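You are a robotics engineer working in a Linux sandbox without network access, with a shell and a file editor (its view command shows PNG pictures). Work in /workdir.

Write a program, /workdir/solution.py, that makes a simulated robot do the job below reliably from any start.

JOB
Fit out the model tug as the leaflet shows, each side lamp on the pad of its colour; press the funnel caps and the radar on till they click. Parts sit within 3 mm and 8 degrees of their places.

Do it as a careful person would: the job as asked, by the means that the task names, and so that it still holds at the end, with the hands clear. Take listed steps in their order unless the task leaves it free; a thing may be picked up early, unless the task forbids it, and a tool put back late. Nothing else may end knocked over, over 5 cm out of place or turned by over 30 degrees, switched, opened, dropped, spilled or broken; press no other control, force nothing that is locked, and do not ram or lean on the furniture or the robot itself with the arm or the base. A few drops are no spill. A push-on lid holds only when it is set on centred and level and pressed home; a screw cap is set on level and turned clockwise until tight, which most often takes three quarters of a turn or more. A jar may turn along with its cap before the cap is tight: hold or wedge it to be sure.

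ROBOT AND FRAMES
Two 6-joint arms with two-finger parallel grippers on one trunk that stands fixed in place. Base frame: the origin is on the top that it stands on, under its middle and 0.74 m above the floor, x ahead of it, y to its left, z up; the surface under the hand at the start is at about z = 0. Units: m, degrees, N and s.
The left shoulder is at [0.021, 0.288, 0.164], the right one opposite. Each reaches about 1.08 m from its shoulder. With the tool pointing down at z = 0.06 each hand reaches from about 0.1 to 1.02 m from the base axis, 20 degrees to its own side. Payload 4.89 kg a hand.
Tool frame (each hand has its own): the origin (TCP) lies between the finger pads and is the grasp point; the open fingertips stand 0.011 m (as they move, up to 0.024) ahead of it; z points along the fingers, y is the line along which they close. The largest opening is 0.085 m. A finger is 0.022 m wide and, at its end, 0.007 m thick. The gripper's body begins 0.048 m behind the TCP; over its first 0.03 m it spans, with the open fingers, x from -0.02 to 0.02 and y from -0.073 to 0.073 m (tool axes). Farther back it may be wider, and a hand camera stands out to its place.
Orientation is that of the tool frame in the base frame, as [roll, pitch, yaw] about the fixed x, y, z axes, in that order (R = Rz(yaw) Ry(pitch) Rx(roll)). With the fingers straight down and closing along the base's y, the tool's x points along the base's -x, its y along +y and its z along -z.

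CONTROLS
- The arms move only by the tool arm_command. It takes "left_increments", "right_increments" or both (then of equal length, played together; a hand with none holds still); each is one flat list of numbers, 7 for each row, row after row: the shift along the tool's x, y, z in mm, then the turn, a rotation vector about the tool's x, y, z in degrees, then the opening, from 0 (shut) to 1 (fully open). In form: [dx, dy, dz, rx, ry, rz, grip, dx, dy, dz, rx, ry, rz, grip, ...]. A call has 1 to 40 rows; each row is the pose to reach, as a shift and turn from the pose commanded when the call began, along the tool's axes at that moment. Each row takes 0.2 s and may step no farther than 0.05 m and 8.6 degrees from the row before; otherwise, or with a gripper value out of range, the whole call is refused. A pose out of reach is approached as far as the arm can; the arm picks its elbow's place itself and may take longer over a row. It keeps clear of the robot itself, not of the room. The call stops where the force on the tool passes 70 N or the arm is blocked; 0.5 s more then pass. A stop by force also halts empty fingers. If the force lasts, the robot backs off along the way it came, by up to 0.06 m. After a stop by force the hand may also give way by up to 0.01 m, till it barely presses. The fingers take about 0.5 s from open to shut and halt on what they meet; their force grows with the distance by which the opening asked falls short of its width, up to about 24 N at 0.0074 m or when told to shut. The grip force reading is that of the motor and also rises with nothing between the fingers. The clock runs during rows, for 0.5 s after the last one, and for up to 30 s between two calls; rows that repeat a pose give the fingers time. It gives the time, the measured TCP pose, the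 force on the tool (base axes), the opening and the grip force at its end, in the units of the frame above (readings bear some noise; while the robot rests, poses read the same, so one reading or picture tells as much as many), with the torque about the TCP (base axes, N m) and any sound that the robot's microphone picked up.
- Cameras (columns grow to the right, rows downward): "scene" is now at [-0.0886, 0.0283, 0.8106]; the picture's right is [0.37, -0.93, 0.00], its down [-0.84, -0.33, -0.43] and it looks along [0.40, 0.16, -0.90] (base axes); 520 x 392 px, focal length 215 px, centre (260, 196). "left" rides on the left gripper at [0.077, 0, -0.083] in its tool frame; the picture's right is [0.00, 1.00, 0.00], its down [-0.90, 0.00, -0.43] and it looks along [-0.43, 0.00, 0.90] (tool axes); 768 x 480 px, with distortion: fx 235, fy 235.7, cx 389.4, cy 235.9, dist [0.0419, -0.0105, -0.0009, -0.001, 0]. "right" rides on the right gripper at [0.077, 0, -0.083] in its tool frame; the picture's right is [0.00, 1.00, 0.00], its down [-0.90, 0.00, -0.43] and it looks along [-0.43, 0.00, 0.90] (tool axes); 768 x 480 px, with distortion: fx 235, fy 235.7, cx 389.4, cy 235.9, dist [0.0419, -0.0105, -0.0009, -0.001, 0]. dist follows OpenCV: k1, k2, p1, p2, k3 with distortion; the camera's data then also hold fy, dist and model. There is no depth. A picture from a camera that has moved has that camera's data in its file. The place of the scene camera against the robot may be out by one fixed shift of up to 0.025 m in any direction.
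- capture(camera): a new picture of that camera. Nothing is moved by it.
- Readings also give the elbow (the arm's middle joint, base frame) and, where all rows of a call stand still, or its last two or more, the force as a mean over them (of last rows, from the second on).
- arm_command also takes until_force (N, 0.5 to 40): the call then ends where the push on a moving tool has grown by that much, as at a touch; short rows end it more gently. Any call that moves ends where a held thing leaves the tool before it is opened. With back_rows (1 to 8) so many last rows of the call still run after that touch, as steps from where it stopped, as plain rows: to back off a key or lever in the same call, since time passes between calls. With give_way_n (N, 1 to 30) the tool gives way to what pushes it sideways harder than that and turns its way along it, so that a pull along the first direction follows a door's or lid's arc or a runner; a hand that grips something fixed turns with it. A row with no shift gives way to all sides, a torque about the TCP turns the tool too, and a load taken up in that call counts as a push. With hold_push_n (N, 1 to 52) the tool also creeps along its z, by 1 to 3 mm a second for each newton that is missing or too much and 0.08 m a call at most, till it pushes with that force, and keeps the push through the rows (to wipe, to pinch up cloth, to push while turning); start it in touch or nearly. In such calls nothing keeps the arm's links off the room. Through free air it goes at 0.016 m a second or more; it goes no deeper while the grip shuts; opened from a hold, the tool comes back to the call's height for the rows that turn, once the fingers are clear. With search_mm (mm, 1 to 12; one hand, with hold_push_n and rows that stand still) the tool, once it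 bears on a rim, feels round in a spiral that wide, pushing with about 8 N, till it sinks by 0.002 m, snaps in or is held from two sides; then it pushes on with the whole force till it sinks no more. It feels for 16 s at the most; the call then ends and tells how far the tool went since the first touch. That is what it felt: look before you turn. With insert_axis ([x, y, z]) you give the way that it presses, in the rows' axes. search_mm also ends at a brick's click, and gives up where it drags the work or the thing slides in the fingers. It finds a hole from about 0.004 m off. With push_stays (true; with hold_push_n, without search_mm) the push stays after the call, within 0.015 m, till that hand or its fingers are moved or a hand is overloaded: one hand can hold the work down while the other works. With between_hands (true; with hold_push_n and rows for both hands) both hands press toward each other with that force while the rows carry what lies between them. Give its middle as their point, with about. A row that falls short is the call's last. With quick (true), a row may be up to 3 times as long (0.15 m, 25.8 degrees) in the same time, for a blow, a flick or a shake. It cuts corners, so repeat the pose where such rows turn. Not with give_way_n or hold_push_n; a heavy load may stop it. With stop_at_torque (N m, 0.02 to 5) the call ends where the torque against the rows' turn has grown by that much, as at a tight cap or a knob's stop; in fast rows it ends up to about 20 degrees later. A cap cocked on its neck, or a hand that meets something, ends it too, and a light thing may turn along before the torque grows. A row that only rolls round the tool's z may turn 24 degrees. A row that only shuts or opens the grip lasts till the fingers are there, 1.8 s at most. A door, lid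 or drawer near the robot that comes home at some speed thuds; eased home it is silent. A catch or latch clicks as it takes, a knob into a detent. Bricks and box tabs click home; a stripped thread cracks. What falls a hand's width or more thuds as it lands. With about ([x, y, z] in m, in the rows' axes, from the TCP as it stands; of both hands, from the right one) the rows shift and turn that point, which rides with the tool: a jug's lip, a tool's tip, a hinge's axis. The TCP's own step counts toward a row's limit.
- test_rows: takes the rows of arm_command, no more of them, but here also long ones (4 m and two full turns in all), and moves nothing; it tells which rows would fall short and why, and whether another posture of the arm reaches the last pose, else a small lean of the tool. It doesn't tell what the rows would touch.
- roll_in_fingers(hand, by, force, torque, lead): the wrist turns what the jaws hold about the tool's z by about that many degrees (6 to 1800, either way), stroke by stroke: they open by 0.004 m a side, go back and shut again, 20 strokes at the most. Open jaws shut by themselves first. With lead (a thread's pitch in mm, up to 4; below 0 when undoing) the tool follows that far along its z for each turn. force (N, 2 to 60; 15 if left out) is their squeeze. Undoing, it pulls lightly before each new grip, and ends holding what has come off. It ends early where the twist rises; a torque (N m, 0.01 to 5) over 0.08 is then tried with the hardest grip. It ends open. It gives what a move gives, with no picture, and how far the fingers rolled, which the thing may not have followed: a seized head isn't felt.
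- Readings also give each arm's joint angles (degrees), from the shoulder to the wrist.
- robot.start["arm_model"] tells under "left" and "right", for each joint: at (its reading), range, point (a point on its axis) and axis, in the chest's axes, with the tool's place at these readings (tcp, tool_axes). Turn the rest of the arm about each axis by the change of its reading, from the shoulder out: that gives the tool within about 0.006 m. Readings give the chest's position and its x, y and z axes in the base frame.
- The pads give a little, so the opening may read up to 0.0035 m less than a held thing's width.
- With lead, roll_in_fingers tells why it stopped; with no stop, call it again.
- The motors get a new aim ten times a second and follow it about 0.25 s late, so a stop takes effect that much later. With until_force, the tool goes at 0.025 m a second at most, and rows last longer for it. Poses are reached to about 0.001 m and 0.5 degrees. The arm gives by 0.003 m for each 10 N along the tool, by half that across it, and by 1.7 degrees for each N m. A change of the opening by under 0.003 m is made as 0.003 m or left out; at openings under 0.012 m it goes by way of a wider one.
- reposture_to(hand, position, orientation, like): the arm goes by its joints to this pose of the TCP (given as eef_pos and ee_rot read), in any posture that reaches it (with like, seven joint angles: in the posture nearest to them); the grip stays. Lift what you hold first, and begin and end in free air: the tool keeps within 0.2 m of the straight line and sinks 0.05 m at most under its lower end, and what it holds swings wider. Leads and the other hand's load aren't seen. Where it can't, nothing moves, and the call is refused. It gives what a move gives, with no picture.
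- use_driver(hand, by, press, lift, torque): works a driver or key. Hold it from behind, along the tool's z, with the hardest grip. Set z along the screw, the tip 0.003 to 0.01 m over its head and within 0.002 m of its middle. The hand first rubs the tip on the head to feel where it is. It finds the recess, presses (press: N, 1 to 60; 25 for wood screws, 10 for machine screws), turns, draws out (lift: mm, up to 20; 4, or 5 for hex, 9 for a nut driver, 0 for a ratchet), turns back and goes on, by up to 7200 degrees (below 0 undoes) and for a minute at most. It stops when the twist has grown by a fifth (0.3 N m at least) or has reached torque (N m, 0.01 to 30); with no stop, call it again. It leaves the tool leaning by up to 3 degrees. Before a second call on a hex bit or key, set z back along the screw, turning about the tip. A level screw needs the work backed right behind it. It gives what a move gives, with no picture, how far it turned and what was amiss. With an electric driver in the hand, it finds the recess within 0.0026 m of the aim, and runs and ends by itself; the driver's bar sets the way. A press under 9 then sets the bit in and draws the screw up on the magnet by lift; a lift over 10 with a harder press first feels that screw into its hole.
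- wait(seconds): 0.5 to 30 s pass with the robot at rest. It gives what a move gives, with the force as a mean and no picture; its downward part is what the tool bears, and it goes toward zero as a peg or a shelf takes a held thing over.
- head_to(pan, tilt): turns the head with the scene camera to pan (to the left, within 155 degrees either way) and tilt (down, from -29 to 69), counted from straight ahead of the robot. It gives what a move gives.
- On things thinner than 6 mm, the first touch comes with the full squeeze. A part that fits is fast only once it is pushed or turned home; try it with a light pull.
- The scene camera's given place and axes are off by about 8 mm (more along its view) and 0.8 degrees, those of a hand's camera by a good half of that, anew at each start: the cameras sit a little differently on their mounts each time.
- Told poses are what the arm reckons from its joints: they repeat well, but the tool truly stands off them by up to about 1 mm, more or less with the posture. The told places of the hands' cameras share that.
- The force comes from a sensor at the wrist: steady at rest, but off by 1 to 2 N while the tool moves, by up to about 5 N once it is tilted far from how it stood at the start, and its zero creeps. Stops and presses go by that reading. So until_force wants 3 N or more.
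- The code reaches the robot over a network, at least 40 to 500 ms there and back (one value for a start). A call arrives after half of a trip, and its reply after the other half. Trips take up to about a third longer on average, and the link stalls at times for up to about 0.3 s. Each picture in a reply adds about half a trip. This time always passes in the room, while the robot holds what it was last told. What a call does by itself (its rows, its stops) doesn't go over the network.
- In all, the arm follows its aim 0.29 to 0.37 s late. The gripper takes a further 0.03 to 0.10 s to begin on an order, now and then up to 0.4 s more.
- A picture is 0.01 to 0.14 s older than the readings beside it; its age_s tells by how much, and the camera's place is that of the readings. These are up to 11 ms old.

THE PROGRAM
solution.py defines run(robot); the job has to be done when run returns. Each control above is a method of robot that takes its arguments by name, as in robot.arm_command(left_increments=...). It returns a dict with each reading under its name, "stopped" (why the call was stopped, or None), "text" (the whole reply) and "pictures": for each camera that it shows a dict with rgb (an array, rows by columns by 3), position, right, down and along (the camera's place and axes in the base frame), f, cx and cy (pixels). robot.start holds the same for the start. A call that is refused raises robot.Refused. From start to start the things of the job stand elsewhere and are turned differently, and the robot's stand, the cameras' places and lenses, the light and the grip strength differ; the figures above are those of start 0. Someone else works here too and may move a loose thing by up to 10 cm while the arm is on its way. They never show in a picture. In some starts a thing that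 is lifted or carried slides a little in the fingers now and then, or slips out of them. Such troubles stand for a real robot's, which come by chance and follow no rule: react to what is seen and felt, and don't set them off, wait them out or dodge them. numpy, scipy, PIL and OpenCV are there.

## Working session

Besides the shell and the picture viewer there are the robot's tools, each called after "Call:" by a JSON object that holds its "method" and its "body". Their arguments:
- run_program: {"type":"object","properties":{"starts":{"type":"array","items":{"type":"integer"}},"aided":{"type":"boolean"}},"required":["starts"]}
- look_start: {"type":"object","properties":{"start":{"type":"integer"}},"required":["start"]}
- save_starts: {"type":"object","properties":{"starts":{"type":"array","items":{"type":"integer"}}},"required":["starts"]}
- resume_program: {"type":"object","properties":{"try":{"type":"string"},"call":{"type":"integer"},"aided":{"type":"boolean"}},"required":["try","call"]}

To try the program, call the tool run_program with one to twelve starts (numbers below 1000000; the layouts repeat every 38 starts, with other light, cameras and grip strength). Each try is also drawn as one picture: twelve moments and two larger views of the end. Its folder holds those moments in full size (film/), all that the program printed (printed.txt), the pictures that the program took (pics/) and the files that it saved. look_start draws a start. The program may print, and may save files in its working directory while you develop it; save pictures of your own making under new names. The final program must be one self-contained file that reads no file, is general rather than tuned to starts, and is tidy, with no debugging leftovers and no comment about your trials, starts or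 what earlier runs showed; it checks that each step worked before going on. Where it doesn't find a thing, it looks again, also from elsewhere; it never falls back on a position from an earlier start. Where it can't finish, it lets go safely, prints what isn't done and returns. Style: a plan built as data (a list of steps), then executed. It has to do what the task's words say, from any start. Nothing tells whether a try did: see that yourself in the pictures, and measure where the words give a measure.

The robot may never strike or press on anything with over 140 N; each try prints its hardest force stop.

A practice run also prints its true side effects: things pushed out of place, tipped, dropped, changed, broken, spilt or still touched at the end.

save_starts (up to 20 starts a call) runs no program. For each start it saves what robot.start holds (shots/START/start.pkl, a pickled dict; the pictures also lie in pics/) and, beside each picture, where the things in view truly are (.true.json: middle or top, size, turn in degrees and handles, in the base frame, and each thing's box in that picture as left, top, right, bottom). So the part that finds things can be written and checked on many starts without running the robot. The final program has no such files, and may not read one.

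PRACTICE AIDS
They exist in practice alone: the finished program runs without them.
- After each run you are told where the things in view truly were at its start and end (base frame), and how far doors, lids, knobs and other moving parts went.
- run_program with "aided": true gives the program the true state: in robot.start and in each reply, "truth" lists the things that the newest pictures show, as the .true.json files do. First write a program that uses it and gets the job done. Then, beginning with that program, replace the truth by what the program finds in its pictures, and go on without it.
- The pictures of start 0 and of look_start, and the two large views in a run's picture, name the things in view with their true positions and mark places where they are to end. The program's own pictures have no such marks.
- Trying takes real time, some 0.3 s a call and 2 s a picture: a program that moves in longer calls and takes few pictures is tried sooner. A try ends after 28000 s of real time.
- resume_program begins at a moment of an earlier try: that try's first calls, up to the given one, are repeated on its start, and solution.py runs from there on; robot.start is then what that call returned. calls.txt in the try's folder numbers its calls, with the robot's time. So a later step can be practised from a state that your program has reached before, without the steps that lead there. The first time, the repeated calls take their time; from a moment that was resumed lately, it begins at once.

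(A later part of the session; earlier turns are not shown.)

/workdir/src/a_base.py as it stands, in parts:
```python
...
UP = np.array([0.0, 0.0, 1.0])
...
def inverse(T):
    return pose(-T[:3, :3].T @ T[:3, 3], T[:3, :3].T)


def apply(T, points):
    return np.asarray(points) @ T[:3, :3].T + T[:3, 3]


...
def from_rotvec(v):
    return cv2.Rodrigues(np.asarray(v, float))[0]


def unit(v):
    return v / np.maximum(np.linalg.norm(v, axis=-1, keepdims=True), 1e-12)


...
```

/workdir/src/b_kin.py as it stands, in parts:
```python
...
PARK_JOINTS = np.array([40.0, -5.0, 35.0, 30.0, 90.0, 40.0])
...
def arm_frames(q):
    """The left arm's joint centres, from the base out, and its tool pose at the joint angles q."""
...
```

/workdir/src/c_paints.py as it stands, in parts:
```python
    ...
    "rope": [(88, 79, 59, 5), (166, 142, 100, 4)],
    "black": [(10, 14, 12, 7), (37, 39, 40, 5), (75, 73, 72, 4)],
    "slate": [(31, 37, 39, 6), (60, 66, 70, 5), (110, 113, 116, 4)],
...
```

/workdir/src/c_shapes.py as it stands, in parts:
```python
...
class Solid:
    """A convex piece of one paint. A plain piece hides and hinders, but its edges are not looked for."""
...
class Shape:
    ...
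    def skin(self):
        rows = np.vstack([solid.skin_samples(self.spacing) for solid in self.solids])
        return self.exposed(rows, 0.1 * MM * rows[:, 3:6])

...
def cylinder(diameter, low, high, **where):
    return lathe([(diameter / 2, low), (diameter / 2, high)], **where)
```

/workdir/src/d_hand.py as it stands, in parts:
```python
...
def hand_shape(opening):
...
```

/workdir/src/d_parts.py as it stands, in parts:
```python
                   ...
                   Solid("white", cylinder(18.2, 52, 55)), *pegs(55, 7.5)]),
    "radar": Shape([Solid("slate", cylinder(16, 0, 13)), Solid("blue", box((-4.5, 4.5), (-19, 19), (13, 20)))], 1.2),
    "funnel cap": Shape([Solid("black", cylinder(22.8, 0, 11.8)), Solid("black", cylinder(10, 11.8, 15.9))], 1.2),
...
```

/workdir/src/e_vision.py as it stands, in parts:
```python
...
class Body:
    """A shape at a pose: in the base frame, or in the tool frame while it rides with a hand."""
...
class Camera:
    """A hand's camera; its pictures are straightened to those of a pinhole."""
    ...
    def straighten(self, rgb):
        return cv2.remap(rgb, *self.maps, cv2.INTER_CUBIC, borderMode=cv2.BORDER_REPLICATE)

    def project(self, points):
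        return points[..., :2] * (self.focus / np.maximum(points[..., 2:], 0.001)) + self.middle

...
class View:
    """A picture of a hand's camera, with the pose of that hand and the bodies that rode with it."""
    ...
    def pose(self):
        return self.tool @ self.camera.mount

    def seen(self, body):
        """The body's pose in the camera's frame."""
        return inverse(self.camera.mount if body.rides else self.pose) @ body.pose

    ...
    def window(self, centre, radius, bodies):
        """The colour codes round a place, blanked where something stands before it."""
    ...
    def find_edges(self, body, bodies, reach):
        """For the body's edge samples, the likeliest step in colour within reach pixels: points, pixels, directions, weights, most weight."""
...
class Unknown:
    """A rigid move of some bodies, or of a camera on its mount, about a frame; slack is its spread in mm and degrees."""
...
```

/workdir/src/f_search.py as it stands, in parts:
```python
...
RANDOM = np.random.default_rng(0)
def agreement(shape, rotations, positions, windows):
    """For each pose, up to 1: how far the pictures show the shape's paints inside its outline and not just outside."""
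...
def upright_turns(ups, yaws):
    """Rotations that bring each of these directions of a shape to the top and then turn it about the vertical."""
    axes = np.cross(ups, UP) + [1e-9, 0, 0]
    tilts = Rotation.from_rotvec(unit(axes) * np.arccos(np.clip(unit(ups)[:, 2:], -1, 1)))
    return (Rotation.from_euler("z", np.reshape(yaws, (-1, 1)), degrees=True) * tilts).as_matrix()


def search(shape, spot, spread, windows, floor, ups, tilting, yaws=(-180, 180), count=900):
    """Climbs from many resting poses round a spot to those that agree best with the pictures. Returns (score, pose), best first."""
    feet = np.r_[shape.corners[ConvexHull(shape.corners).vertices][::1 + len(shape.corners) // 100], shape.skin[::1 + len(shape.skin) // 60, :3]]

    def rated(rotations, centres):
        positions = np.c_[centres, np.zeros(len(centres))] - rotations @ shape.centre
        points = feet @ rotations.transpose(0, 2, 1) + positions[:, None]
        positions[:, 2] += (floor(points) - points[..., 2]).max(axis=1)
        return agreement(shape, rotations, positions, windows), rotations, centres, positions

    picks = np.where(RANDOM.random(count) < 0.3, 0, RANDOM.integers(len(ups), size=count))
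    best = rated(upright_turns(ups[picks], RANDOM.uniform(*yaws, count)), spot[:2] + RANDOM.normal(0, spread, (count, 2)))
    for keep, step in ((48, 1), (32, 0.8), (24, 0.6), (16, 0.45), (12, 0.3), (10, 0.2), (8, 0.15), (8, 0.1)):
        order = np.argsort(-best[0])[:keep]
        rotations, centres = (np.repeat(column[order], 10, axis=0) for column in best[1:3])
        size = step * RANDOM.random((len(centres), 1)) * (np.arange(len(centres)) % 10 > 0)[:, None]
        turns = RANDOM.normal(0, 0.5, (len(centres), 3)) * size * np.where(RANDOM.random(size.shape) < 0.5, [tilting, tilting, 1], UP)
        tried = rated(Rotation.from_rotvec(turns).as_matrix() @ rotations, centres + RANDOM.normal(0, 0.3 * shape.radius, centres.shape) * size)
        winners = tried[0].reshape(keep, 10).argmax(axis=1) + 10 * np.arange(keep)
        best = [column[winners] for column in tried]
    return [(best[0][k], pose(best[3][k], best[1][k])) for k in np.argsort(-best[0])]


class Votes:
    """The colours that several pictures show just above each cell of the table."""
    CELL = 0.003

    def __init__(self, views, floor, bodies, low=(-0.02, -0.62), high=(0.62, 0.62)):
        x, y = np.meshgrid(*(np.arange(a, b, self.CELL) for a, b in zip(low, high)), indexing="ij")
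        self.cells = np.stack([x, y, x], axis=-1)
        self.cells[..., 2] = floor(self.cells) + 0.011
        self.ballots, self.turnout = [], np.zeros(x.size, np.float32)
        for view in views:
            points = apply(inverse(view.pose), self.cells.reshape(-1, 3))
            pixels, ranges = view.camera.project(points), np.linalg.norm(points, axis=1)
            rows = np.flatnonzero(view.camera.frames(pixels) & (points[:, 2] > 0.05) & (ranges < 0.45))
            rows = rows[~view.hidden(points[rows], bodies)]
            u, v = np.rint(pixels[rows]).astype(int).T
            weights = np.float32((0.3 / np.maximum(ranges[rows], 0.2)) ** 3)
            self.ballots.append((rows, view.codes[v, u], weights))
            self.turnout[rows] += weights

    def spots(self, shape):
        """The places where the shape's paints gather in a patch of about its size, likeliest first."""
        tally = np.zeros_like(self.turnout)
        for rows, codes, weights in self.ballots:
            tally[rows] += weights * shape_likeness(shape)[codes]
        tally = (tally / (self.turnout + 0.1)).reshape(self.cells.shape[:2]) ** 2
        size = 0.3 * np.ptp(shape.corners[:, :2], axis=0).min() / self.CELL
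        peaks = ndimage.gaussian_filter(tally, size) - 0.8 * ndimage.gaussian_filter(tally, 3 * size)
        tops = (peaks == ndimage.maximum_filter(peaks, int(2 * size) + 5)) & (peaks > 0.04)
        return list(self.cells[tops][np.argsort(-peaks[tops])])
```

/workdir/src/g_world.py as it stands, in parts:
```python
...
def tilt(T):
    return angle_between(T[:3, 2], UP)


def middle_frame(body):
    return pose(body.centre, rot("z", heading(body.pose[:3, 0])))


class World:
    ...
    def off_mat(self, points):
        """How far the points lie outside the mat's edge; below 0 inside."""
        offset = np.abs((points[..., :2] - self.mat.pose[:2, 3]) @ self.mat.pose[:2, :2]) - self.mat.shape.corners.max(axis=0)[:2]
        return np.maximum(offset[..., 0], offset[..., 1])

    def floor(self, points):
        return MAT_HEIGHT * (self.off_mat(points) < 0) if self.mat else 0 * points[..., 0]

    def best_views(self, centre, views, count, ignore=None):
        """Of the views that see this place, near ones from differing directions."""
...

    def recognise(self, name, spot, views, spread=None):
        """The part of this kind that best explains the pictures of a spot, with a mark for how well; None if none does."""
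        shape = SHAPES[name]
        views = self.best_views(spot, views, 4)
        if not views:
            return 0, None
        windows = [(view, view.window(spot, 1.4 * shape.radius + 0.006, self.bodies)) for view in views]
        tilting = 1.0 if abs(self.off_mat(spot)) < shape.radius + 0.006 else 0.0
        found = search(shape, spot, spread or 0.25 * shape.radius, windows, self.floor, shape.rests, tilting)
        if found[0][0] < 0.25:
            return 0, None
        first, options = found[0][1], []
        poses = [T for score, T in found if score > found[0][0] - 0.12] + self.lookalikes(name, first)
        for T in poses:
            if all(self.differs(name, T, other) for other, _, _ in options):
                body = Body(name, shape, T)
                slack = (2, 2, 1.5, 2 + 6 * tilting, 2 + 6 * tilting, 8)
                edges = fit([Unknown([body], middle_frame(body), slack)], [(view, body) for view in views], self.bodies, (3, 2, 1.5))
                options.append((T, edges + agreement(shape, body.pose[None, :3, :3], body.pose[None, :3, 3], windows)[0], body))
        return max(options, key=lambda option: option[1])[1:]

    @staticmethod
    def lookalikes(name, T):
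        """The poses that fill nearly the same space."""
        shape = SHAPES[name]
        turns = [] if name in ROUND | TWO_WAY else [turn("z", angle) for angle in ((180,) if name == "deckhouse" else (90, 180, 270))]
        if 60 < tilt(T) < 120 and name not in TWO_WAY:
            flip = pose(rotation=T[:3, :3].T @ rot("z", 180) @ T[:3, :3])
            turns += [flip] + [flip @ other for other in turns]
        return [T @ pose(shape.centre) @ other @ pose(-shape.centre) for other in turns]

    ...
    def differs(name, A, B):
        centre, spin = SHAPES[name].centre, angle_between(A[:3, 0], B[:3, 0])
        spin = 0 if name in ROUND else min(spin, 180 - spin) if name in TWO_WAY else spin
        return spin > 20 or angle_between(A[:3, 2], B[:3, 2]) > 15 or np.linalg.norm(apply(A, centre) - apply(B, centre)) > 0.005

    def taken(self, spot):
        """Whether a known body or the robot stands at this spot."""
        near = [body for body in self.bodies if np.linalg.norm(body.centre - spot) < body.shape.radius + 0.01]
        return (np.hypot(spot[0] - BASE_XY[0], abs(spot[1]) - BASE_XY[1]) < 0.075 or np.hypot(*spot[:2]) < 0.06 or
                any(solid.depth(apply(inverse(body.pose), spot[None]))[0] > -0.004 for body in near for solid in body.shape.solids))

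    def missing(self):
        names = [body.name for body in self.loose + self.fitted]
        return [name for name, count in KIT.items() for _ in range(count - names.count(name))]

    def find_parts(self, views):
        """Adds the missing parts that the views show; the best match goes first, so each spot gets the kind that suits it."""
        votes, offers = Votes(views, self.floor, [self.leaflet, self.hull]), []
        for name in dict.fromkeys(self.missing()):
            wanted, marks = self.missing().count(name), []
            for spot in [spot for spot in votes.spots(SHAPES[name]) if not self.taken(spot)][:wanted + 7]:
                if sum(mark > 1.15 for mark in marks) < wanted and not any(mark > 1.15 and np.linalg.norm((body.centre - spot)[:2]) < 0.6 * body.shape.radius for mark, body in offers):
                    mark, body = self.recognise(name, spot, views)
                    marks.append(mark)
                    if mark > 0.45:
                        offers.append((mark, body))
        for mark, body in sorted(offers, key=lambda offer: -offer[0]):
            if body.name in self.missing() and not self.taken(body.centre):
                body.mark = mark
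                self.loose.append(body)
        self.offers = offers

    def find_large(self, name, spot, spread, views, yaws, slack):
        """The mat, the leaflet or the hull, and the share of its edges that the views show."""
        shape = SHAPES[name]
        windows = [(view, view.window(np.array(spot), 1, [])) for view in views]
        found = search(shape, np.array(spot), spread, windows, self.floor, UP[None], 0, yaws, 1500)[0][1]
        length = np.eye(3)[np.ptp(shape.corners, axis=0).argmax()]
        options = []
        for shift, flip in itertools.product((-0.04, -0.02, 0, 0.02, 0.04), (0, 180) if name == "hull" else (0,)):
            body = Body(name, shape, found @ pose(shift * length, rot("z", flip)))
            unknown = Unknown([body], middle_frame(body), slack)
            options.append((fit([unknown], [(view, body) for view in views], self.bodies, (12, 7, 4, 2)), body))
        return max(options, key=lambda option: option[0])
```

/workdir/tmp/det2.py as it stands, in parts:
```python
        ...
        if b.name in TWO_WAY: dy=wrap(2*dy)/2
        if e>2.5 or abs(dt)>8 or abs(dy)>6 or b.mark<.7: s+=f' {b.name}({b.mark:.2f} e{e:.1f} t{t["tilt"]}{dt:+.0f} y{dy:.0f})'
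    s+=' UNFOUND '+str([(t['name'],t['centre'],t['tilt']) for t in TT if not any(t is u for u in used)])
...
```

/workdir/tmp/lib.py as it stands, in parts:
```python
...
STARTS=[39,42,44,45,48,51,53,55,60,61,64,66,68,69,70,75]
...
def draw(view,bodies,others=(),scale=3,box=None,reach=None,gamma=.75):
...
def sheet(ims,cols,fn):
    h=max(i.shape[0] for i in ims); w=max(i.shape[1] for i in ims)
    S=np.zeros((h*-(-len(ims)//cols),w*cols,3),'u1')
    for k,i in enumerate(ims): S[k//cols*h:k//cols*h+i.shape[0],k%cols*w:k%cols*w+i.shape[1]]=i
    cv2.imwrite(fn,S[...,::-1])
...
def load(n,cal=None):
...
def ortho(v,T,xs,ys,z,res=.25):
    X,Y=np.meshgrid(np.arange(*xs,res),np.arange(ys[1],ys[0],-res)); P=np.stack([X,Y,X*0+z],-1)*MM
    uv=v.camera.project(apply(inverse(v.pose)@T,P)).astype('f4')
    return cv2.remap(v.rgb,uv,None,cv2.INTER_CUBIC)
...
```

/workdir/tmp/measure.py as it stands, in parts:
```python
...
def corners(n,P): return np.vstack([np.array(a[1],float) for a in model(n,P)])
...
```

View /workdir/tmp/o.png

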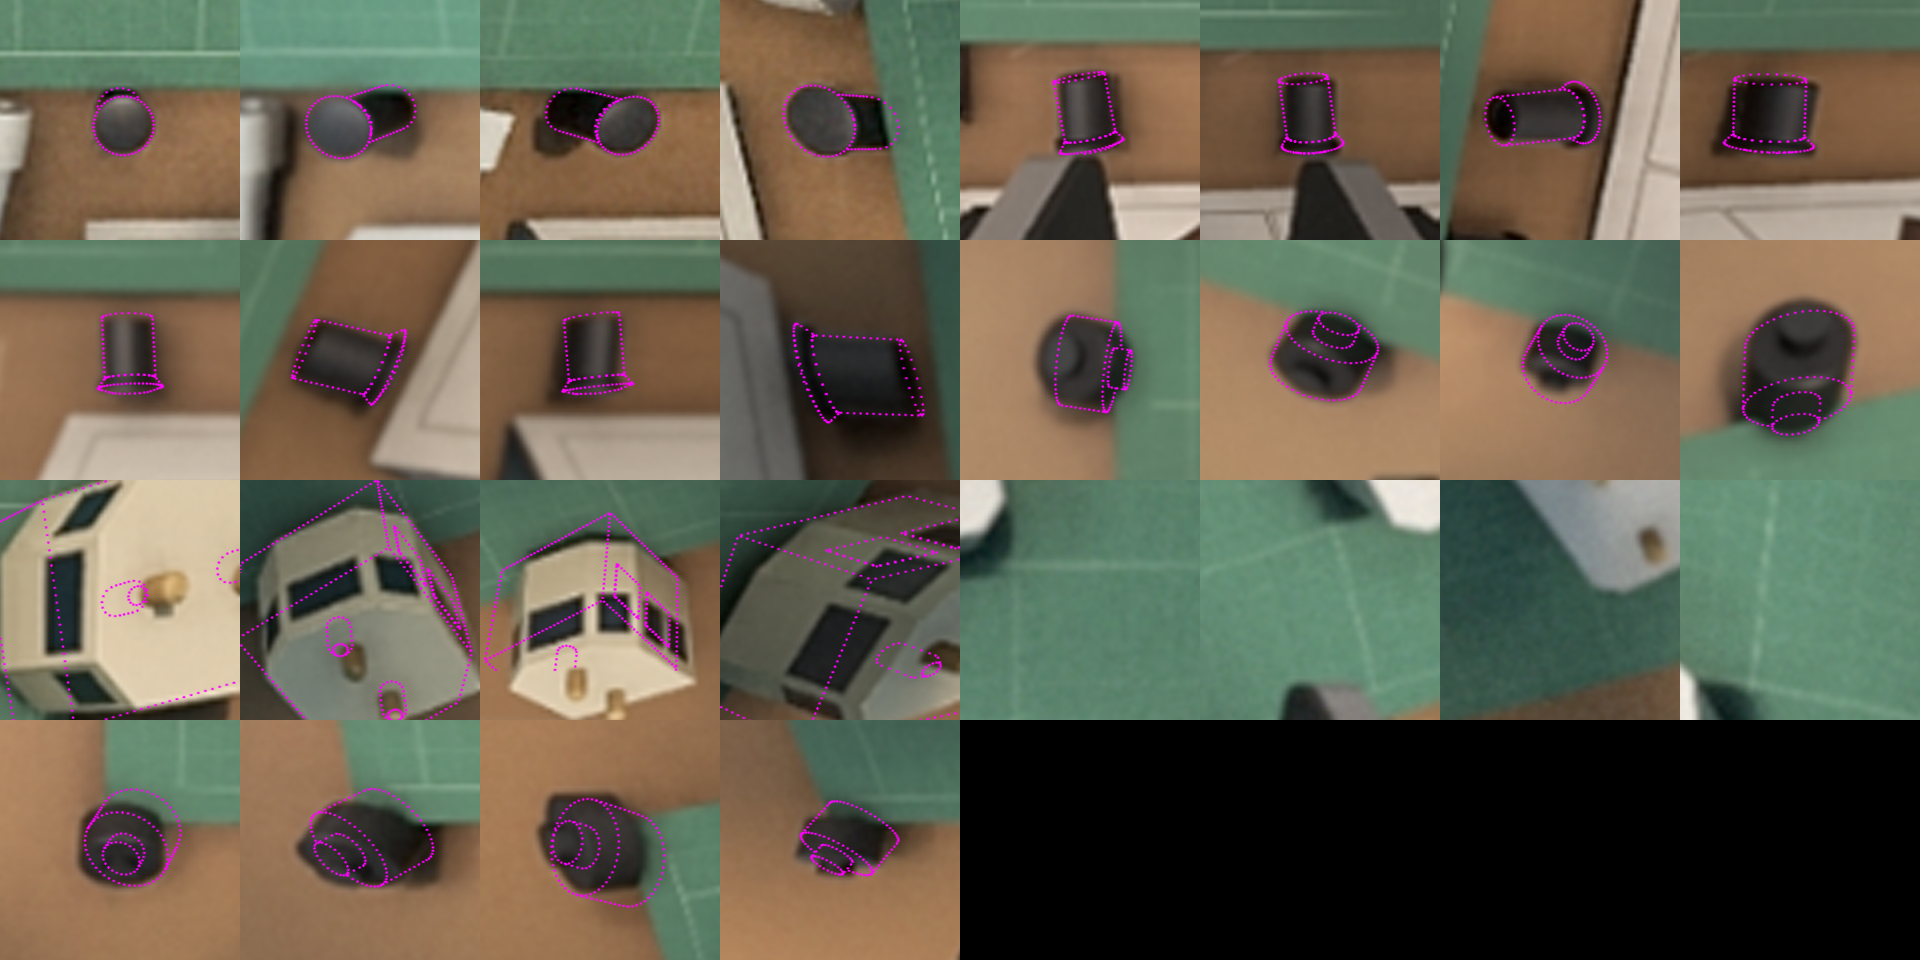

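```bash
cd /workdir; export OMP_NUM_THREADS=1; python - <<'E'
s=open('src/f_search.py').read()
old=s[s.index('def search('):s.index('class Votes')]
new='''def search(shape, spot, spread, windows, floor, ups, hinge=np.zeros(3), yaws=(-180, 180), count=1200):
    """Climbs from many resting poses round a spot, some tipped about the hinge, to those that agree best with the pictures."""
    feet = np.r_[shape.corners[ConvexHull(shape.corners).vertices][::1 + len(shape.corners) // 100], shape.skin[::1 + len(shape.skin) // 120, :3]]
    free = [np.linalg.norm(hinge), np.linalg.norm(hinge), 1]

    def rated(rotations, centres):
        positions = np.c_[centres, np.zeros(len(centres))] - rotations @ shape.centre
        points = feet @ rotations.transpose(0, 2, 1) + positions[:, None]
        positions[:, 2] += (floor(points) - points[..., 2]).max(axis=1)
        return agreement(shape, rotations, positions, windows), rotations, centres, positions

    picks = np.where(RANDOM.random(count) < 0.4, 0, RANDOM.integers(len(ups), size=count))
    tips = Rotation.from_rotvec(np.maximum(RANDOM.uniform(-0.5, 0.65, (count, 1)), 0) * hinge).as_matrix()
    best = rated(tips @ upright_turns(ups[picks], RANDOM.uniform(*yaws, count)), spot[:2] + RANDOM.normal(0, spread, (count, 2)))
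    for keep, step in ((48, 1), (32, 0.8), (24, 0.6), (16, 0.45), (12, 0.3), (10, 0.2), (8, 0.15), (8, 0.1)):
        ranks, standing = np.argsort(-best[0]), best[1][:, 2, 2] > 0.7
        order = np.union1d(ranks[standing[ranks]][:keep // 2], ranks[~standing[ranks]][:keep // 2 + 2])
        rotations, centres = (np.repeat(column[order], 12, axis=0) for column in best[1:3])
        size = step * RANDOM.random((len(centres), 1)) * (np.arange(len(centres)) % 12 > 0)[:, None]
        turns = RANDOM.normal(0, 0.5, (len(centres), 3)) * size * np.where(RANDOM.random(size.shape) < 0.5, free, UP)
        tried = rated(Rotation.from_rotvec(turns).as_matrix() @ rotations, centres + RANDOM.normal(0, 0.3 * shape.radius, centres.shape) * size)
        winners = tried[0].reshape(-1, 12).argmax(axis=1) + 12 * np.arange(len(order))
        best = [column[winners] for column in tried]
    return [(best[0][k], pose(best[3][k], best[1][k])) for k in np.argsort(-best[0])]


'''
s=s.replace(old,new).replace("low=(-0.02, -0.62), high=(0.62, 0.62)","low=(0.0, -0.58), high=(0.62, 0.62)")
open('src/f_search.py','w').write(s)
s=open('src/g_world.py').read()
old=s[s.index('    def recognise('):s.index('    @staticmethod\n    def lookalikes')]
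new='''    def hinge(self, spot, radius):
        """The axis about which a thing at this spot may tip over the mat's edge; zero if it is far from it."""
        steps = 0.008 * np.eye(3)
        outward = unit(self.off_mat(spot + steps) - self.off_mat(spot - steps))
        return np.cross(UP, outward) * (abs(self.off_mat(spot)) < radius + 0.006)

    def recognise(self, name, spot, views):
        """A mark for how well a part of this kind explains the pictures of a spot, and that part."""
        shape = SHAPES[name]
        views = self.best_views(spot, views, 4)
        if not views:
            return 0, None
        windows = [(view, view.window(spot, 1.4 * shape.radius + 0.006, self.bodies)) for view in views]
        hinge = self.hinge(spot, shape.radius)
        found = search(shape, spot, 0.25 * shape.radius, windows, self.floor, shape.rests, hinge)
        if found[0][0] < 0.2:
            return 0, None
        poses = [T for score, T in found if score > found[0][0] - 0.2]
        poses += [T for upright in (True, False) for first in [T for T in poses if (tilt(T) < 45) == upright][:1] for T in self.lookalikes(name, first)]
        options, tipping = [], 8 if hinge.any() else 2
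        for T in poses:
            if all(self.differs(name, T, other) for _, _, other in options):
                body = Body(name, shape, T)
                unknown = Unknown([body], middle_frame(body), (2, 2, 1.5, tipping, tipping, 8))
                edges = fit([unknown], [(view, body) for view in views], self.bodies, (3, 2, 1.5))
                colours = agreement(shape, body.pose[None, :3, :3], body.pose[None, :3, 3], windows)[0]
                options.append((edges + colours - 0.08 * (tilt(T) > 135), body, T))
        return max(options, key=lambda option: option[0])[:2]

'''
s=s.replace(old,new)
old=s[s.index('    def find_parts('):s.index('    def find_large')]
new='''    def find_parts(self, views):
        """Adds the missing parts that the views show; sure matches go first, so each spot gets the kind that suits it."""
        votes, offers = Votes(views, self.floor, [self.leaflet, self.hull]), []
        spots = {name: votes.spots(SHAPES[name]) for name in dict.fromkeys(self.missing())}
        for least, tries in ((1.05, 1), (0.85, 4), (0.7, 8), (0.45, 8)):
            for name in dict.fromkeys(self.missing()):
                free, count = [spot for spot in spots[name] if not self.taken(spot)], tries * self.missing().count(name)
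                offers += [self.recognise(name, spot, views) for spot in free[:count]]
                spots[name] = free[count:]
            for mark, body in sorted(offers, key=lambda offer: -offer[0]):
                if mark > least and body.name in self.missing() and not self.taken(body.centre):
                    body.mark = mark
                    self.loose.append(body)

'''
s=s.replace(old,new).replace("UP[None], 0, yaws, 1500)","UP[None], yaws=yaws)")
open('src/g_world.py','w').write(s)
s=open('src/c_paints.py').read()
s=s.replace('(37, 39, 40, 5), (75, 73, 72, 4)]','(37, 39, 40, 5), (42, 37, 34, 4), (75, 73, 72, 4)]')
open('src/c_paints.py','w').write(s)
E
sed -i 's/b.mark<.7/b.mark<.55/' tmp/det2.py
(python tmp/det2.py 39 44 45 48 51 53 55 60 > tmp/a.txt &  python tmp/det2.py 42 61 64 66 68 69 70 75 > tmp/b.txt; wait); cat tmp/a.txt tmp/b.txt
```

```text
39 11s missing [] truth 19: UNFOUND []
44 12s missing [] truth 19: UNFOUND []
45 15s missing [] truth 19: UNFOUND []
48 17s missing [] truth 18: ?funnel cap(1.02,[ 216. -392.   12.],32) UNFOUND []
51 13s missing [] truth 19: UNFOUND []
53 12s missing [] truth 19: UNFOUND []
55 14s missing [] truth 19: UNFOUND []
60 20s missing [] truth 18: ?funnel cap(1.07,[ 219. -303.   16.],1) winch(0.54 e6.4 t19+5 y-1) work boat(0.52 e0.8 t0+4 y1) UNFOUND []
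42 13s missing [] truth 19: UNFOUND []
61 15s missing [] truth 17: ?funnel cap(1.15,[ 201. -268.   16.],0) ?radar(1.03,[ 487. -123.    9.],85) UNFOUND []
64 12s missing [] truth 17: deckhouse(1.20 e1.6 t11+159 y-180) ?radar(1.04,[373.  72.  15.],91) ?funnel cap(0.87,[ 483. -339.   13.],36) UNFOUND []
66 14s missing [] truth 19: UNFOUND []
68 15s missing [] truth 18: ?radar(1.09,[ 443. -299.    8.],118) wheelhouse(0.78 e4.8 t12-7 y-1) UNFOUND []
69 13s missing [] truth 19: UNFOUND []
70 18s missing [] truth 17: ?radar(1.10,[457. 131.  15.],90) ?funnel cap(1.10,[ 187. -325.   12.],28) UNFOUND []
75 15s missing [] truth 18: ?funnel cap(1.23,[ 329. -429.   16.],1) UNFOUND []
```

```bash
cd /workdir; export OMP_NUM_THREADS=1; sed -i 's/0.08 \* (tilt(T) > 135)/0.25 * (tilt(T) > 135)/' src/g_world.py; cat > tmp/t5.py <<'E'
exec(open('tmp/lib.py').read())
cal=pickle.load(open('tmp/cal.pkl','rb')); ims=[]; D=[]
for n in STARTS:
    V,M,TT=load(n,cal); views=[v for h in V for v in V[h] if v.tag!='over']
    name,T,m=[p for p in pickle.load(open(f'tmp/w/p{n}.pkl','rb')) if p[0]=='radar'][0]; b=Body(name,SHAPES[name],T)
    W=World(); P=pickle.load(open(f'tmp/w/{n}.pkl','rb')); W.mat,W.leaflet,W.hull=[Body(k,SHAPES[k],T) for k,T in zip(('mat','leaflet','hull'),P)]
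    vs=W.best_views(b.centre,views,6); fit([Unknown([b],middle_frame(b),(2,2,2,8,8,8))],[(v,b) for v in vs],W.bodies)
    print(n,b.pose[2,:3],b.centre*1000,round(W.off_mat(b.centre)*1000))
    for v in vs: v.riders=v.riders
    D.append((b.pose,[(v.rgb,v.camera,v.tool) for v in vs]))
    for v in vs[:2]:
        if np.linalg.norm(v.pose[:3,3]-b.centre)<.23: ims.append(draw(v,[b],W.bodies,scale=240,gamma=.7))
pickle.dump(D,open('tmp/radar.pkl','wb'))
sheet(ims[:24],8,'tmp/o.png')
E
python tmp/t5.py; python - <<'E'
import pickle
p=pickle.load(open('/workdir/runs/007_start14/probe.pkl','rb')); print(type(p),len(p),p[0] if isinstance(p,list) else list(p)[:3])
E
grep -n "probe" -B22 -A3 runs/007_start14/solution.py | tail -40
```

```text
39 [-1.   -0.   -0.02] [368.85  -1.43  15.26] -92
42 [-1.   -0.   -0.05] [ 409.26 -117.09   15.31] -65
44 [-0.98 -0.2  -0.04] [ 354.36 -259.71   15.46] -75
45 [-0.98 -0.2  -0.02] [ 345.86 -129.47   15.21] -130
48 [ 0.98 -0.19  0.  ] [ 486.78 -141.62    6.6 ] 12
51 [ 1.   -0.02  0.01] [ 330.08 -187.     15.07] -98
53 [-1.   -0.   -0.06] [388.17  72.33  15.57] -87
55 [1.   0.   0.03] [ 447.26 -216.21   14.81] -28
60 [-0.91  0.02 -0.41] [ 447.41 -294.08    7.06] 23
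61 [-0.95 -0.29  0.09] [ 486.62 -122.72    8.47] 12
64 [-1.    0.   -0.02] [373.1   71.55  14.55] -109
66 [-1.    0.03  0.03] [370.88 -34.15  15.1 ] -104
68 [-0.87 -0.01 -0.49] [ 443.18 -298.99    7.73] 18
69 [-1.    0.   -0.01] [ 357.51 -177.79   15.47] -117
70 [-1.   -0.04  0.02] [456.52 130.48  15.63] -19
75 [-1.    0.   -0.03] [ 299.71 -265.15   15.37] -105
<class 'list'> 400 (array([[ 0.99461283,  0.10365965,  0.        ,  0.17013157],
       [ 0.10365965, -0.99461283,  0.        , -0.00575357],
       [ 0.        ,  0.        , -1.        ,  0.02532656],
       [ 0.        ,  0.        ,  0.        ,  1.        ]]), array([  56.89458385,   10.03570809,  133.47873613,  143.51444422,
         90.        , -129.05536494]), 'right hand would fall short: row 4 (row 4: joint 6 at its end (1 is at the shoulder); short by 0.03 m and 52.0 degrees; another posture of the arm reaches the last pose)')
186-    def err(tag):
187-        M=b.pose(h); print(tag,(M[:3,3]-b.cmd[h][:3,3])*1000,np.degrees(rotvec(M[:3,:3]@b.cmd[h][:3,:3].T)),b.last[h+'_contact_force'],b.last['clock'])
188-    A=b.cmd[h]; b.play(h,[between(A,T,i/16) for i in range(1,17)],track=True); err('arrive')
189-    for i in range(2): b.last=robot.wait(seconds=0.5); err('wait')
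190-    for d in [(0,0,0),(0,0,0),(1,0,0),(0,1,0),(-.5,0,0),(0,-.5,0),(.3,.3,0),(0,0,-10),(0,0,-10),(0,0,-10),(0,0,30),(30,0,0),(-30,0,0),(0,30,0),(0,-30,0),(0,0,-40),(0,0,40)]:
191-        b.play(h,[shifted(b.cmd[h],np.array(d)*MM)],track=True); err(str(d))
192-    print('time',time.time()-t0); t0=time.time()
193-    b.goto(h,tool_down([0.36,-0.15,0.3]))
194-    out=[]; P0=b.pose(h)
195-    while len(out)<400:
196-        if len(out)%2: r=rng.uniform(0.12,0.32); a=np.radians(rng.uniform(-20,80)); p=[0.06+r*np.cos(a),-0.42+r*np.sin(a),rng.uniform(0.02,0.15)]
197-        else: p=[rng.uniform(0.03,0.25),rng.uniform(-0.2,0.52),rng.uniform(0.02,0.15)]
198-        T=tool_down(p,rng.uniform(-180,180),rng.uniform(-45,45)*(rng.random()<.7))
199-        q=joints_for(T,-1)
200-        if q is None: continue
201-        q0=b.q(h); qv=q.copy(); via=shifted(T,[0.1,0,0.12])
202-        path=[forward(q0+(q-q0)*i/4,-1) for i in range(1,5)]
203-        for k in range(3): path[k][:3,3]+=[0.06,0,0.05]
204-        try: t=robot.test_rows(right_increments=b.rows(h,path,P0))['text']
205-        except robot.Refused as e: t='refused '+str(e)
206-        out.append((T,q,t))
207-    print('time',time.time()-t0)
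208:    pickle.dump(out,open('probe.pkl','wb')); b.save()
```

View /workdir/tmp/o.png

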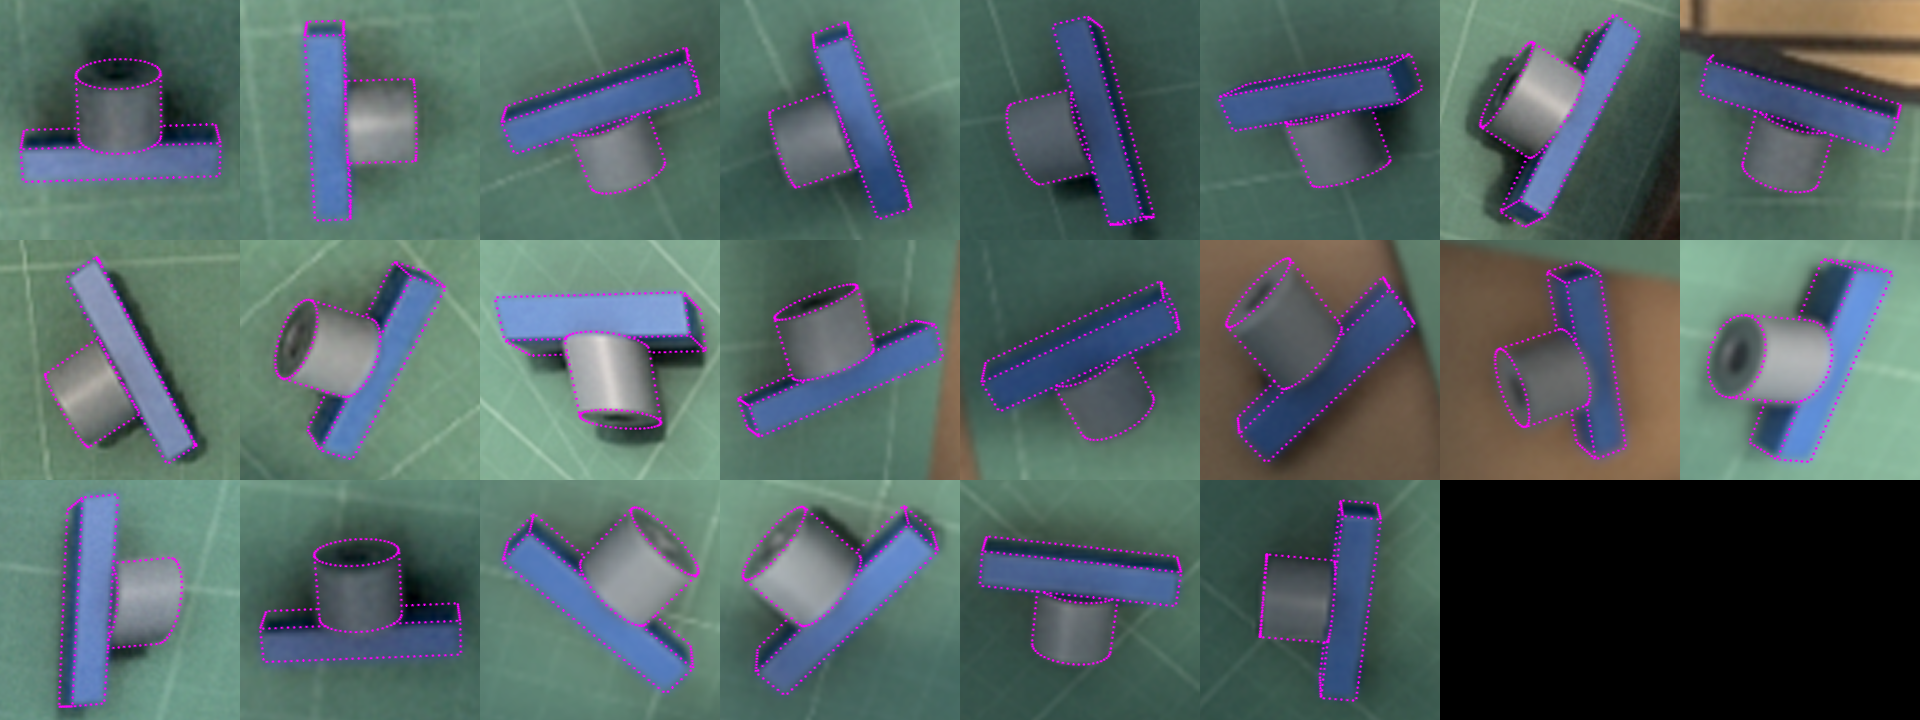

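```bash
cd /workdir; export OMP_NUM_THREADS=1; cat > tmp/t6.py <<'E'
exec(open('tmp/lib.py').read())
D=[(T,[View(r,c,t,[Body('h',hand_shape(.085),np.eye(4),True)]) for r,c,t in vs[:4]]) for T,vs in pickle.load(open('tmp/radar.pkl','rb'))]
def mk(p): return Shape([Solid("slate", cylinder(p[0], 0, p[1])), Solid("blue", box((-p[2]/2, p[2]/2), (-p[3]/2, p[3]/2), (p[1], p[4])))], 1.2)
def cost(p):
    S=mk(p); e=0;w=0
    for T,vs in D:
        b=Body('r',S,T.copy()); fit([Unknown([b],middle_frame(b),(2,2,2,8,8,8))],[(v,b) for v in vs],[],(2,1.5))
        for v in vs:
            l,px,ac,wt,_=v.find_edges(b,[],1.5); r=np.einsum('ij,ij->i',v.camera.project(apply(v.seen(b),l))-px,ac); e+=(wt*np.log1p((r/.5)**2)).sum(); w+=wt.sum()
    return e/w
p=np.array([16,13,9,38,20.])
for it in range(2):
  for k in range(5):
    d=np.eye(5)[k]*.5; c=[cost(p+s*d) for s in(-1,0,1)]; p=p+d*np.clip((c[0]-c[2])/(2*max(c[0]+c[2]-2*c[1],1e-4)),-1.5,1.5)
  print(p,c[1])
E
python tmp/t6.py & cat > tmp/t7.py <<'E'
exec(open('tmp/lib.py').read()); import re,collections
P=pickle.load(open('/workdir/runs/007_start14/probe.pkl','rb'))
print(collections.Counter(re.sub(r'[\d.]+','#',t.split('(')[1].split(';')[0] if '(' in t else t)[:90] for T,q,t in P).most_common(14))
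E
python tmp/t7.py; wait
```

```text
[('every row is in reach', 256), ("row #: the arm would meet the robot's body", 59), ('row #: the arm would meet the other arm', 47), ('row #: joint # at its end ', 37), ('row #: joint #, # at its end ', 1)]
[16.04 13.31  8.25 37.35 19.92] 0.519050615641265
[15.9  13.19  7.5  37.52 19.9 ] 0.4747483020220809
```

```bash
cd /workdir; export OMP_NUM_THREADS=1; sed -i 's/box((-4.5, 4.5), (-19, 19), (13, 20))/box((-3.8, 3.8), (-18.8, 18.8), (13, 20))/' src/d_parts.py; cat > tmp/t7.py <<'E'
exec(open('tmp/lib.py').read()); import re,collections
P=pickle.load(open('/workdir/runs/007_start14/probe.pkl','rb'))
def seg(p,a,b):
    t=np.clip((p-a)@(b-a)/((b-a)@(b-a)),0,1); return np.linalg.norm(p-a-t[:,None]*(b-a),axis=1).min()
rows=[]
oj,ot=arm_frames(PARK_JOINTS); oj=oj*[1,-1,1]
for T,q,t in P:
    k='ok' if 'every' in t else 'body' if 'body' in t else 'other' if 'other arm' in t else 'joint'
    if k!='ok' and not re.search(r'short: row 4',t): continue
    if k=='joint' and 'joint 3' not in t: continue
    J,tool=arm_frames(q); L=lambda a,b:np.linspace(a,b,9)
    mv={'tip':apply(tool,[[0,0,.01]]),'fing':apply(tool,L([0,0,-.02],[0,0,-.07])),'knuck':apply(tool,L([0,-.06,-.05],[0,.06,-.05])),'cam':apply(tool,[[.077,0,-.083]]),'hand':apply(tool,L([0,0,-.11],[0,0,-.242])),'wr':np.r_[L(J[4],J[5]),L(J[5],J[6])],'fore':L(J[3],J[4]),'up':np.r_[L(J[1],J[2]),L(J[2],J[3])]}
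    st={'base':[(J[0]*[1,1,0],J[0])],'sh':[(J[0],J[1])],'upper':[(J[1],J[2])],'obase':[(oj[0]*[1,1,0],oj[0])],'osh':[(oj[0],oj[1]),(oj[1],oj[2])],'ofore':[(oj[3],oj[4]),(oj[2],oj[3])],'post':[(np.array([0,0,0.]),np.array([0,0,.8]))],'post6':[(np.array([.06,0,0.]),np.array([.06,0,.8]))]}
    rows.append((k,q[2],{(a,b):min(seg(mv[a],*s) for s in st[b]) for a in mv for b in st if not(a in('up','fore') and b in('base','sh','upper'))},T[:3,3]))
ok=[r for r in rows if r[0]=='ok']; bad=[r for r in rows if r[0]!='ok']; print(len(ok),len(bad),max(r[1] for r in ok))
lim={k:min(r[2][k] for r in ok) for k in ok[0][2]}
while bad:
    k=max(lim,key=lambda k:sum(r[2][k]<lim[k] for r in bad)); c=[r for r in bad if r[2][k]<lim[k]]
    if not c: break
    print(k,round(lim[k],3),len(c),collections.Counter(r[0] for r in c)); bad=[r for r in bad if r[2][k]>=lim[k]]
print('left',len(bad),[(r[0],round(r[1]),r[3]) for r in bad])
for a in mv: print(a,{b:round(float(lim[a,b]),3) for b in st if (a,b) in lim})
E
python tmp/t7.py
```

```text
256 107 158.85117158039242
('knuck', 'osh') 0.124 47 Counter({'other': 39, 'body': 8})
('knuck', 'sh') 0.105 22 Counter({'body': 22})
('wr', 'base') 0.153 8 Counter({'body': 8})
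('fing', 'post6') 0.027 6 Counter({'body': 6})
('hand', 'obase') 0.13 6 Counter({'other': 5, 'body': 1})
('up', 'obase') 0.495 4 Counter({'body': 3, 'joint': 1})
('fing', 'sh') 0.131 3 Counter({'body': 3})
('cam', 'osh') 0.121 2 Counter({'other': 2})
('knuck', 'post') 0.043 1 Counter({'body': 1})
('cam', 'sh') 0.09 1 Counter({'body': 1})
('cam', 'post') 0.04 1 Counter({'body': 1})
('hand', 'sh') 0.151 1 Counter({'body': 1})
('wr', 'post') 0.014 1 Counter({'body': 1})
left 4 [('other', 98, array([0.05, 0.22, 0.05])), ('body', 122, array([ 0.11, -0.07,  0.03])), ('body', 149, array([ 0.19, -0.36,  0.06])), ('body', 111, array([0.12, 0.13, 0.04]))]
tip {'base': 0.133, 'sh': 0.127, 'upper': 0.13, 'obase': 0.114, 'osh': 0.121, 'ofore': 0.487, 'post': 0.057, 'post6': 0.027}
fing {'base': 0.149, 'sh': 0.131, 'upper': 0.131, 'obase': 0.132, 'osh': 0.133, 'ofore': 0.422, 'post': 0.057, 'post6': 0.027}
knuck {'base': 0.11, 'sh': 0.105, 'upper': 0.111, 'obase': 0.124, 'osh': 0.124, 'ofore': 0.422, 'post': 0.043, 'post6': 0.003}
cam {'base': 0.13, 'sh': 0.09, 'upper': 0.098, 'obase': 0.133, 'osh': 0.121, 'ofore': 0.376, 'post': 0.04, 'post6': 0.006}
hand {'base': 0.184, 'sh': 0.151, 'upper': 0.151, 'obase': 0.13, 'osh': 0.102, 'ofore': 0.282, 'post': 0.05, 'post6': 0.006}
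wr {'base': 0.153, 'sh': 0.153, 'upper': 0.141, 'obase': 0.13, 'osh': 0.102, 'ofore': 0.282, 'post': 0.014, 'post6': 0.012}
fore {'obase': 0.295, 'osh': 0.241, 'ofore': 0.361, 'post': 0.053, 'post6': 0.02}
up {'obase': 0.495, 'osh': 0.371, 'ofore': 0.438, 'post': 0.059, 'post6': 0.032}
```

Call:
{"method": "run_program", "body": {"starts": [0]}}

```text
start 0: the program ran to its end; ended at 44 s after 22 calls; force stops 0; side effects: none; picture: runs/010_start0/film.png
truly, at the start (base frame, m): tug hull middle [0.265, 0.105, 0.046], turned -90.0 degrees; wheelhouse middle [0.42, 0.4, 0.027], turned 121.0 degrees; funnel middle [0.144, 0.001, 0.024], turned 57.0 degrees; funnel middle [0.205, -0.274, 0.032], turned 25.0 degrees; wheelhouse roof middle [0.33, 0.349, 0.019], turned -90.0 degrees; mast middle [0.426, -0.08, 0.039], turned 93.0 degrees; red side lamp middle [0.34, 0.041, 0.018], turned 175.0 degrees; green side lamp middle [0.339, -0.195, 0.018], turned 112.0 degrees; towing winch middle [0.461, 0.249, 0.024], turned -68.0 degrees; work boat middle [0.44, 0.322, 0.017], turned 76.0 degrees; capstan middle [0.28, -0.236, 0.021], turned -153.0 degrees; bollard middle [0.492, 0.117, 0.007], turned -71.0 degrees; bollard middle [0.487, -0.085, 0.01], turned 88.0 degrees; bollard middle [0.426, -0.042, 0.018], turned -16.0 degrees; bollard middle [0.391, -0.075, 0.018], turned -32.0 degrees; funnel cap middle [0.229, -0.114, 0.016], turned 134.0 degrees
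truly, at the end (base frame, m): tug hull middle [0.265, 0.105, 0.046], turned -90.0 degrees; deckhouse middle [0.192, 0.488, 0.026], turned -62.0 degrees; wheelhouse middle [0.42, 0.4, 0.027], turned 121.0 degrees; funnel middle [0.144, 0.001, 0.024], turned 57.0 degrees; funnel middle [0.205, -0.274, 0.032], turned 25.0 degrees; wheelhouse roof middle [0.33, 0.349, 0.019], turned -90.0 degrees; mast middle [0.426, -0.08, 0.039], turned 93.0 degrees; red side lamp middle [0.34, 0.041, 0.018], turned 175.0 degrees; green side lamp middle [0.339, -0.195, 0.018], turned 112.0 degrees; towing winch middle [0.461, 0.249, 0.024], turned -68.0 degrees; work boat middle [0.44, 0.322, 0.017], turned 76.0 degrees; capstan middle [0.28, -0.236, 0.021], turned -153.0 degrees; bollard middle [0.492, 0.117, 0.007], turned -71.0 degrees; bollard middle [0.487, -0.085, 0.01], turned 88.0 degrees; bollard middle [0.426, -0.042, 0.018], turned -16.0 degrees; bollard middle [0.391, -0.075, 0.018], turned -32.0 degrees
3174 2 vm /workdir/runs/010_start0 MemTotal:        4080368 kB
MemFree:         3008376 kB
MemA {'OPENBLAS_NUM_THREADS': '1', 'OMP_NUM_THREADS': '1'} 2
bench 0.17231913299999996
```

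```bash
cd /workdir; export OMP_NUM_THREADS=1; sed -n 13,24p tmp/ps.txt; cat > tmp/t8.py <<'E'
exec(open('tmp/lib.py').read())
A=pickle.load(open('runs/010_start0/shots.pkl','rb')); ims=[]
for p in A:
    cam=Camera(p,pose(p['tcp'],p['R'])); v=View(cam.straighten(p['rgb']),cam,pose(p['tcp'],p['R']),[])
    if 'other' in p:
        O=p['other']; yaw=int(p['tag'][3:])
        if yaw in(0,): im=ortho(v,O@pose([0,0.015,0],np.c_[[1,0,0],[0,0,-1],[0,1,0]]),(-60,130),(-30,190),0,.3); 
        elif abs(yaw)==90: im=ortho(v,O@pose([0.08,0,0],np.c_[[0,1,0],[0,0,-1],[-1,0,0]]),(-95,95),(-30,190),0,.3)
        else: continue
        im=(255*(im/255.)**.5).astype('u1')
        for k in range(0,im.shape[1]*3,200): im[:,k//3,0]=255
        for k in range(100,im.shape[0]*3,200): im[k//3,:,0]=255
        ims.append(im)
    else:
        im=v.rgb.copy()
        for x in (0,.06):
            for z in np.arange(0,.85,.05): cv2.circle(im,tuple(int(a) for a in cam.project(apply(inverse(v.pose),[x,0,z]))),2,(255,0,int(x*4000)),-1)
        ims.append(im[:,60:700])
sheet(ims,3,'tmp/o.png')
E
python tmp/t8.py
```

```text
  PID   RSS %CPU CMD
    1 13056  0.4 /process_api --firecracker-init --addr 0.0.0.0:2024 --max-ws-buffer-size 32768 --block-local-connections --log-vsock-port 5002 --cont
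  PID   RSS %CPU CMD
    1 13056  0.4 /process_api --firecracker-init --addr 0.0.0.0:2024 --max-ws-buffer-size 32768 --block-local-connections --log-vsock-port 5002 --cont
  PID   RSS %CPU CMD
    1 13056  0.4 /process_api --firecracker-init --addr 0.0.0.0:2024 --max-ws-buffer-size 32768 --block-local-connections --log-vsock-port 5002 --cont
  PID   RSS %CPU CMD
    1 13056  0.4 /process_api --firecracker-init --addr 0.0.0.0:2024 --max-ws-buffer-size 32768 --block-local-connections --log-vsock-port 5002 --cont
```

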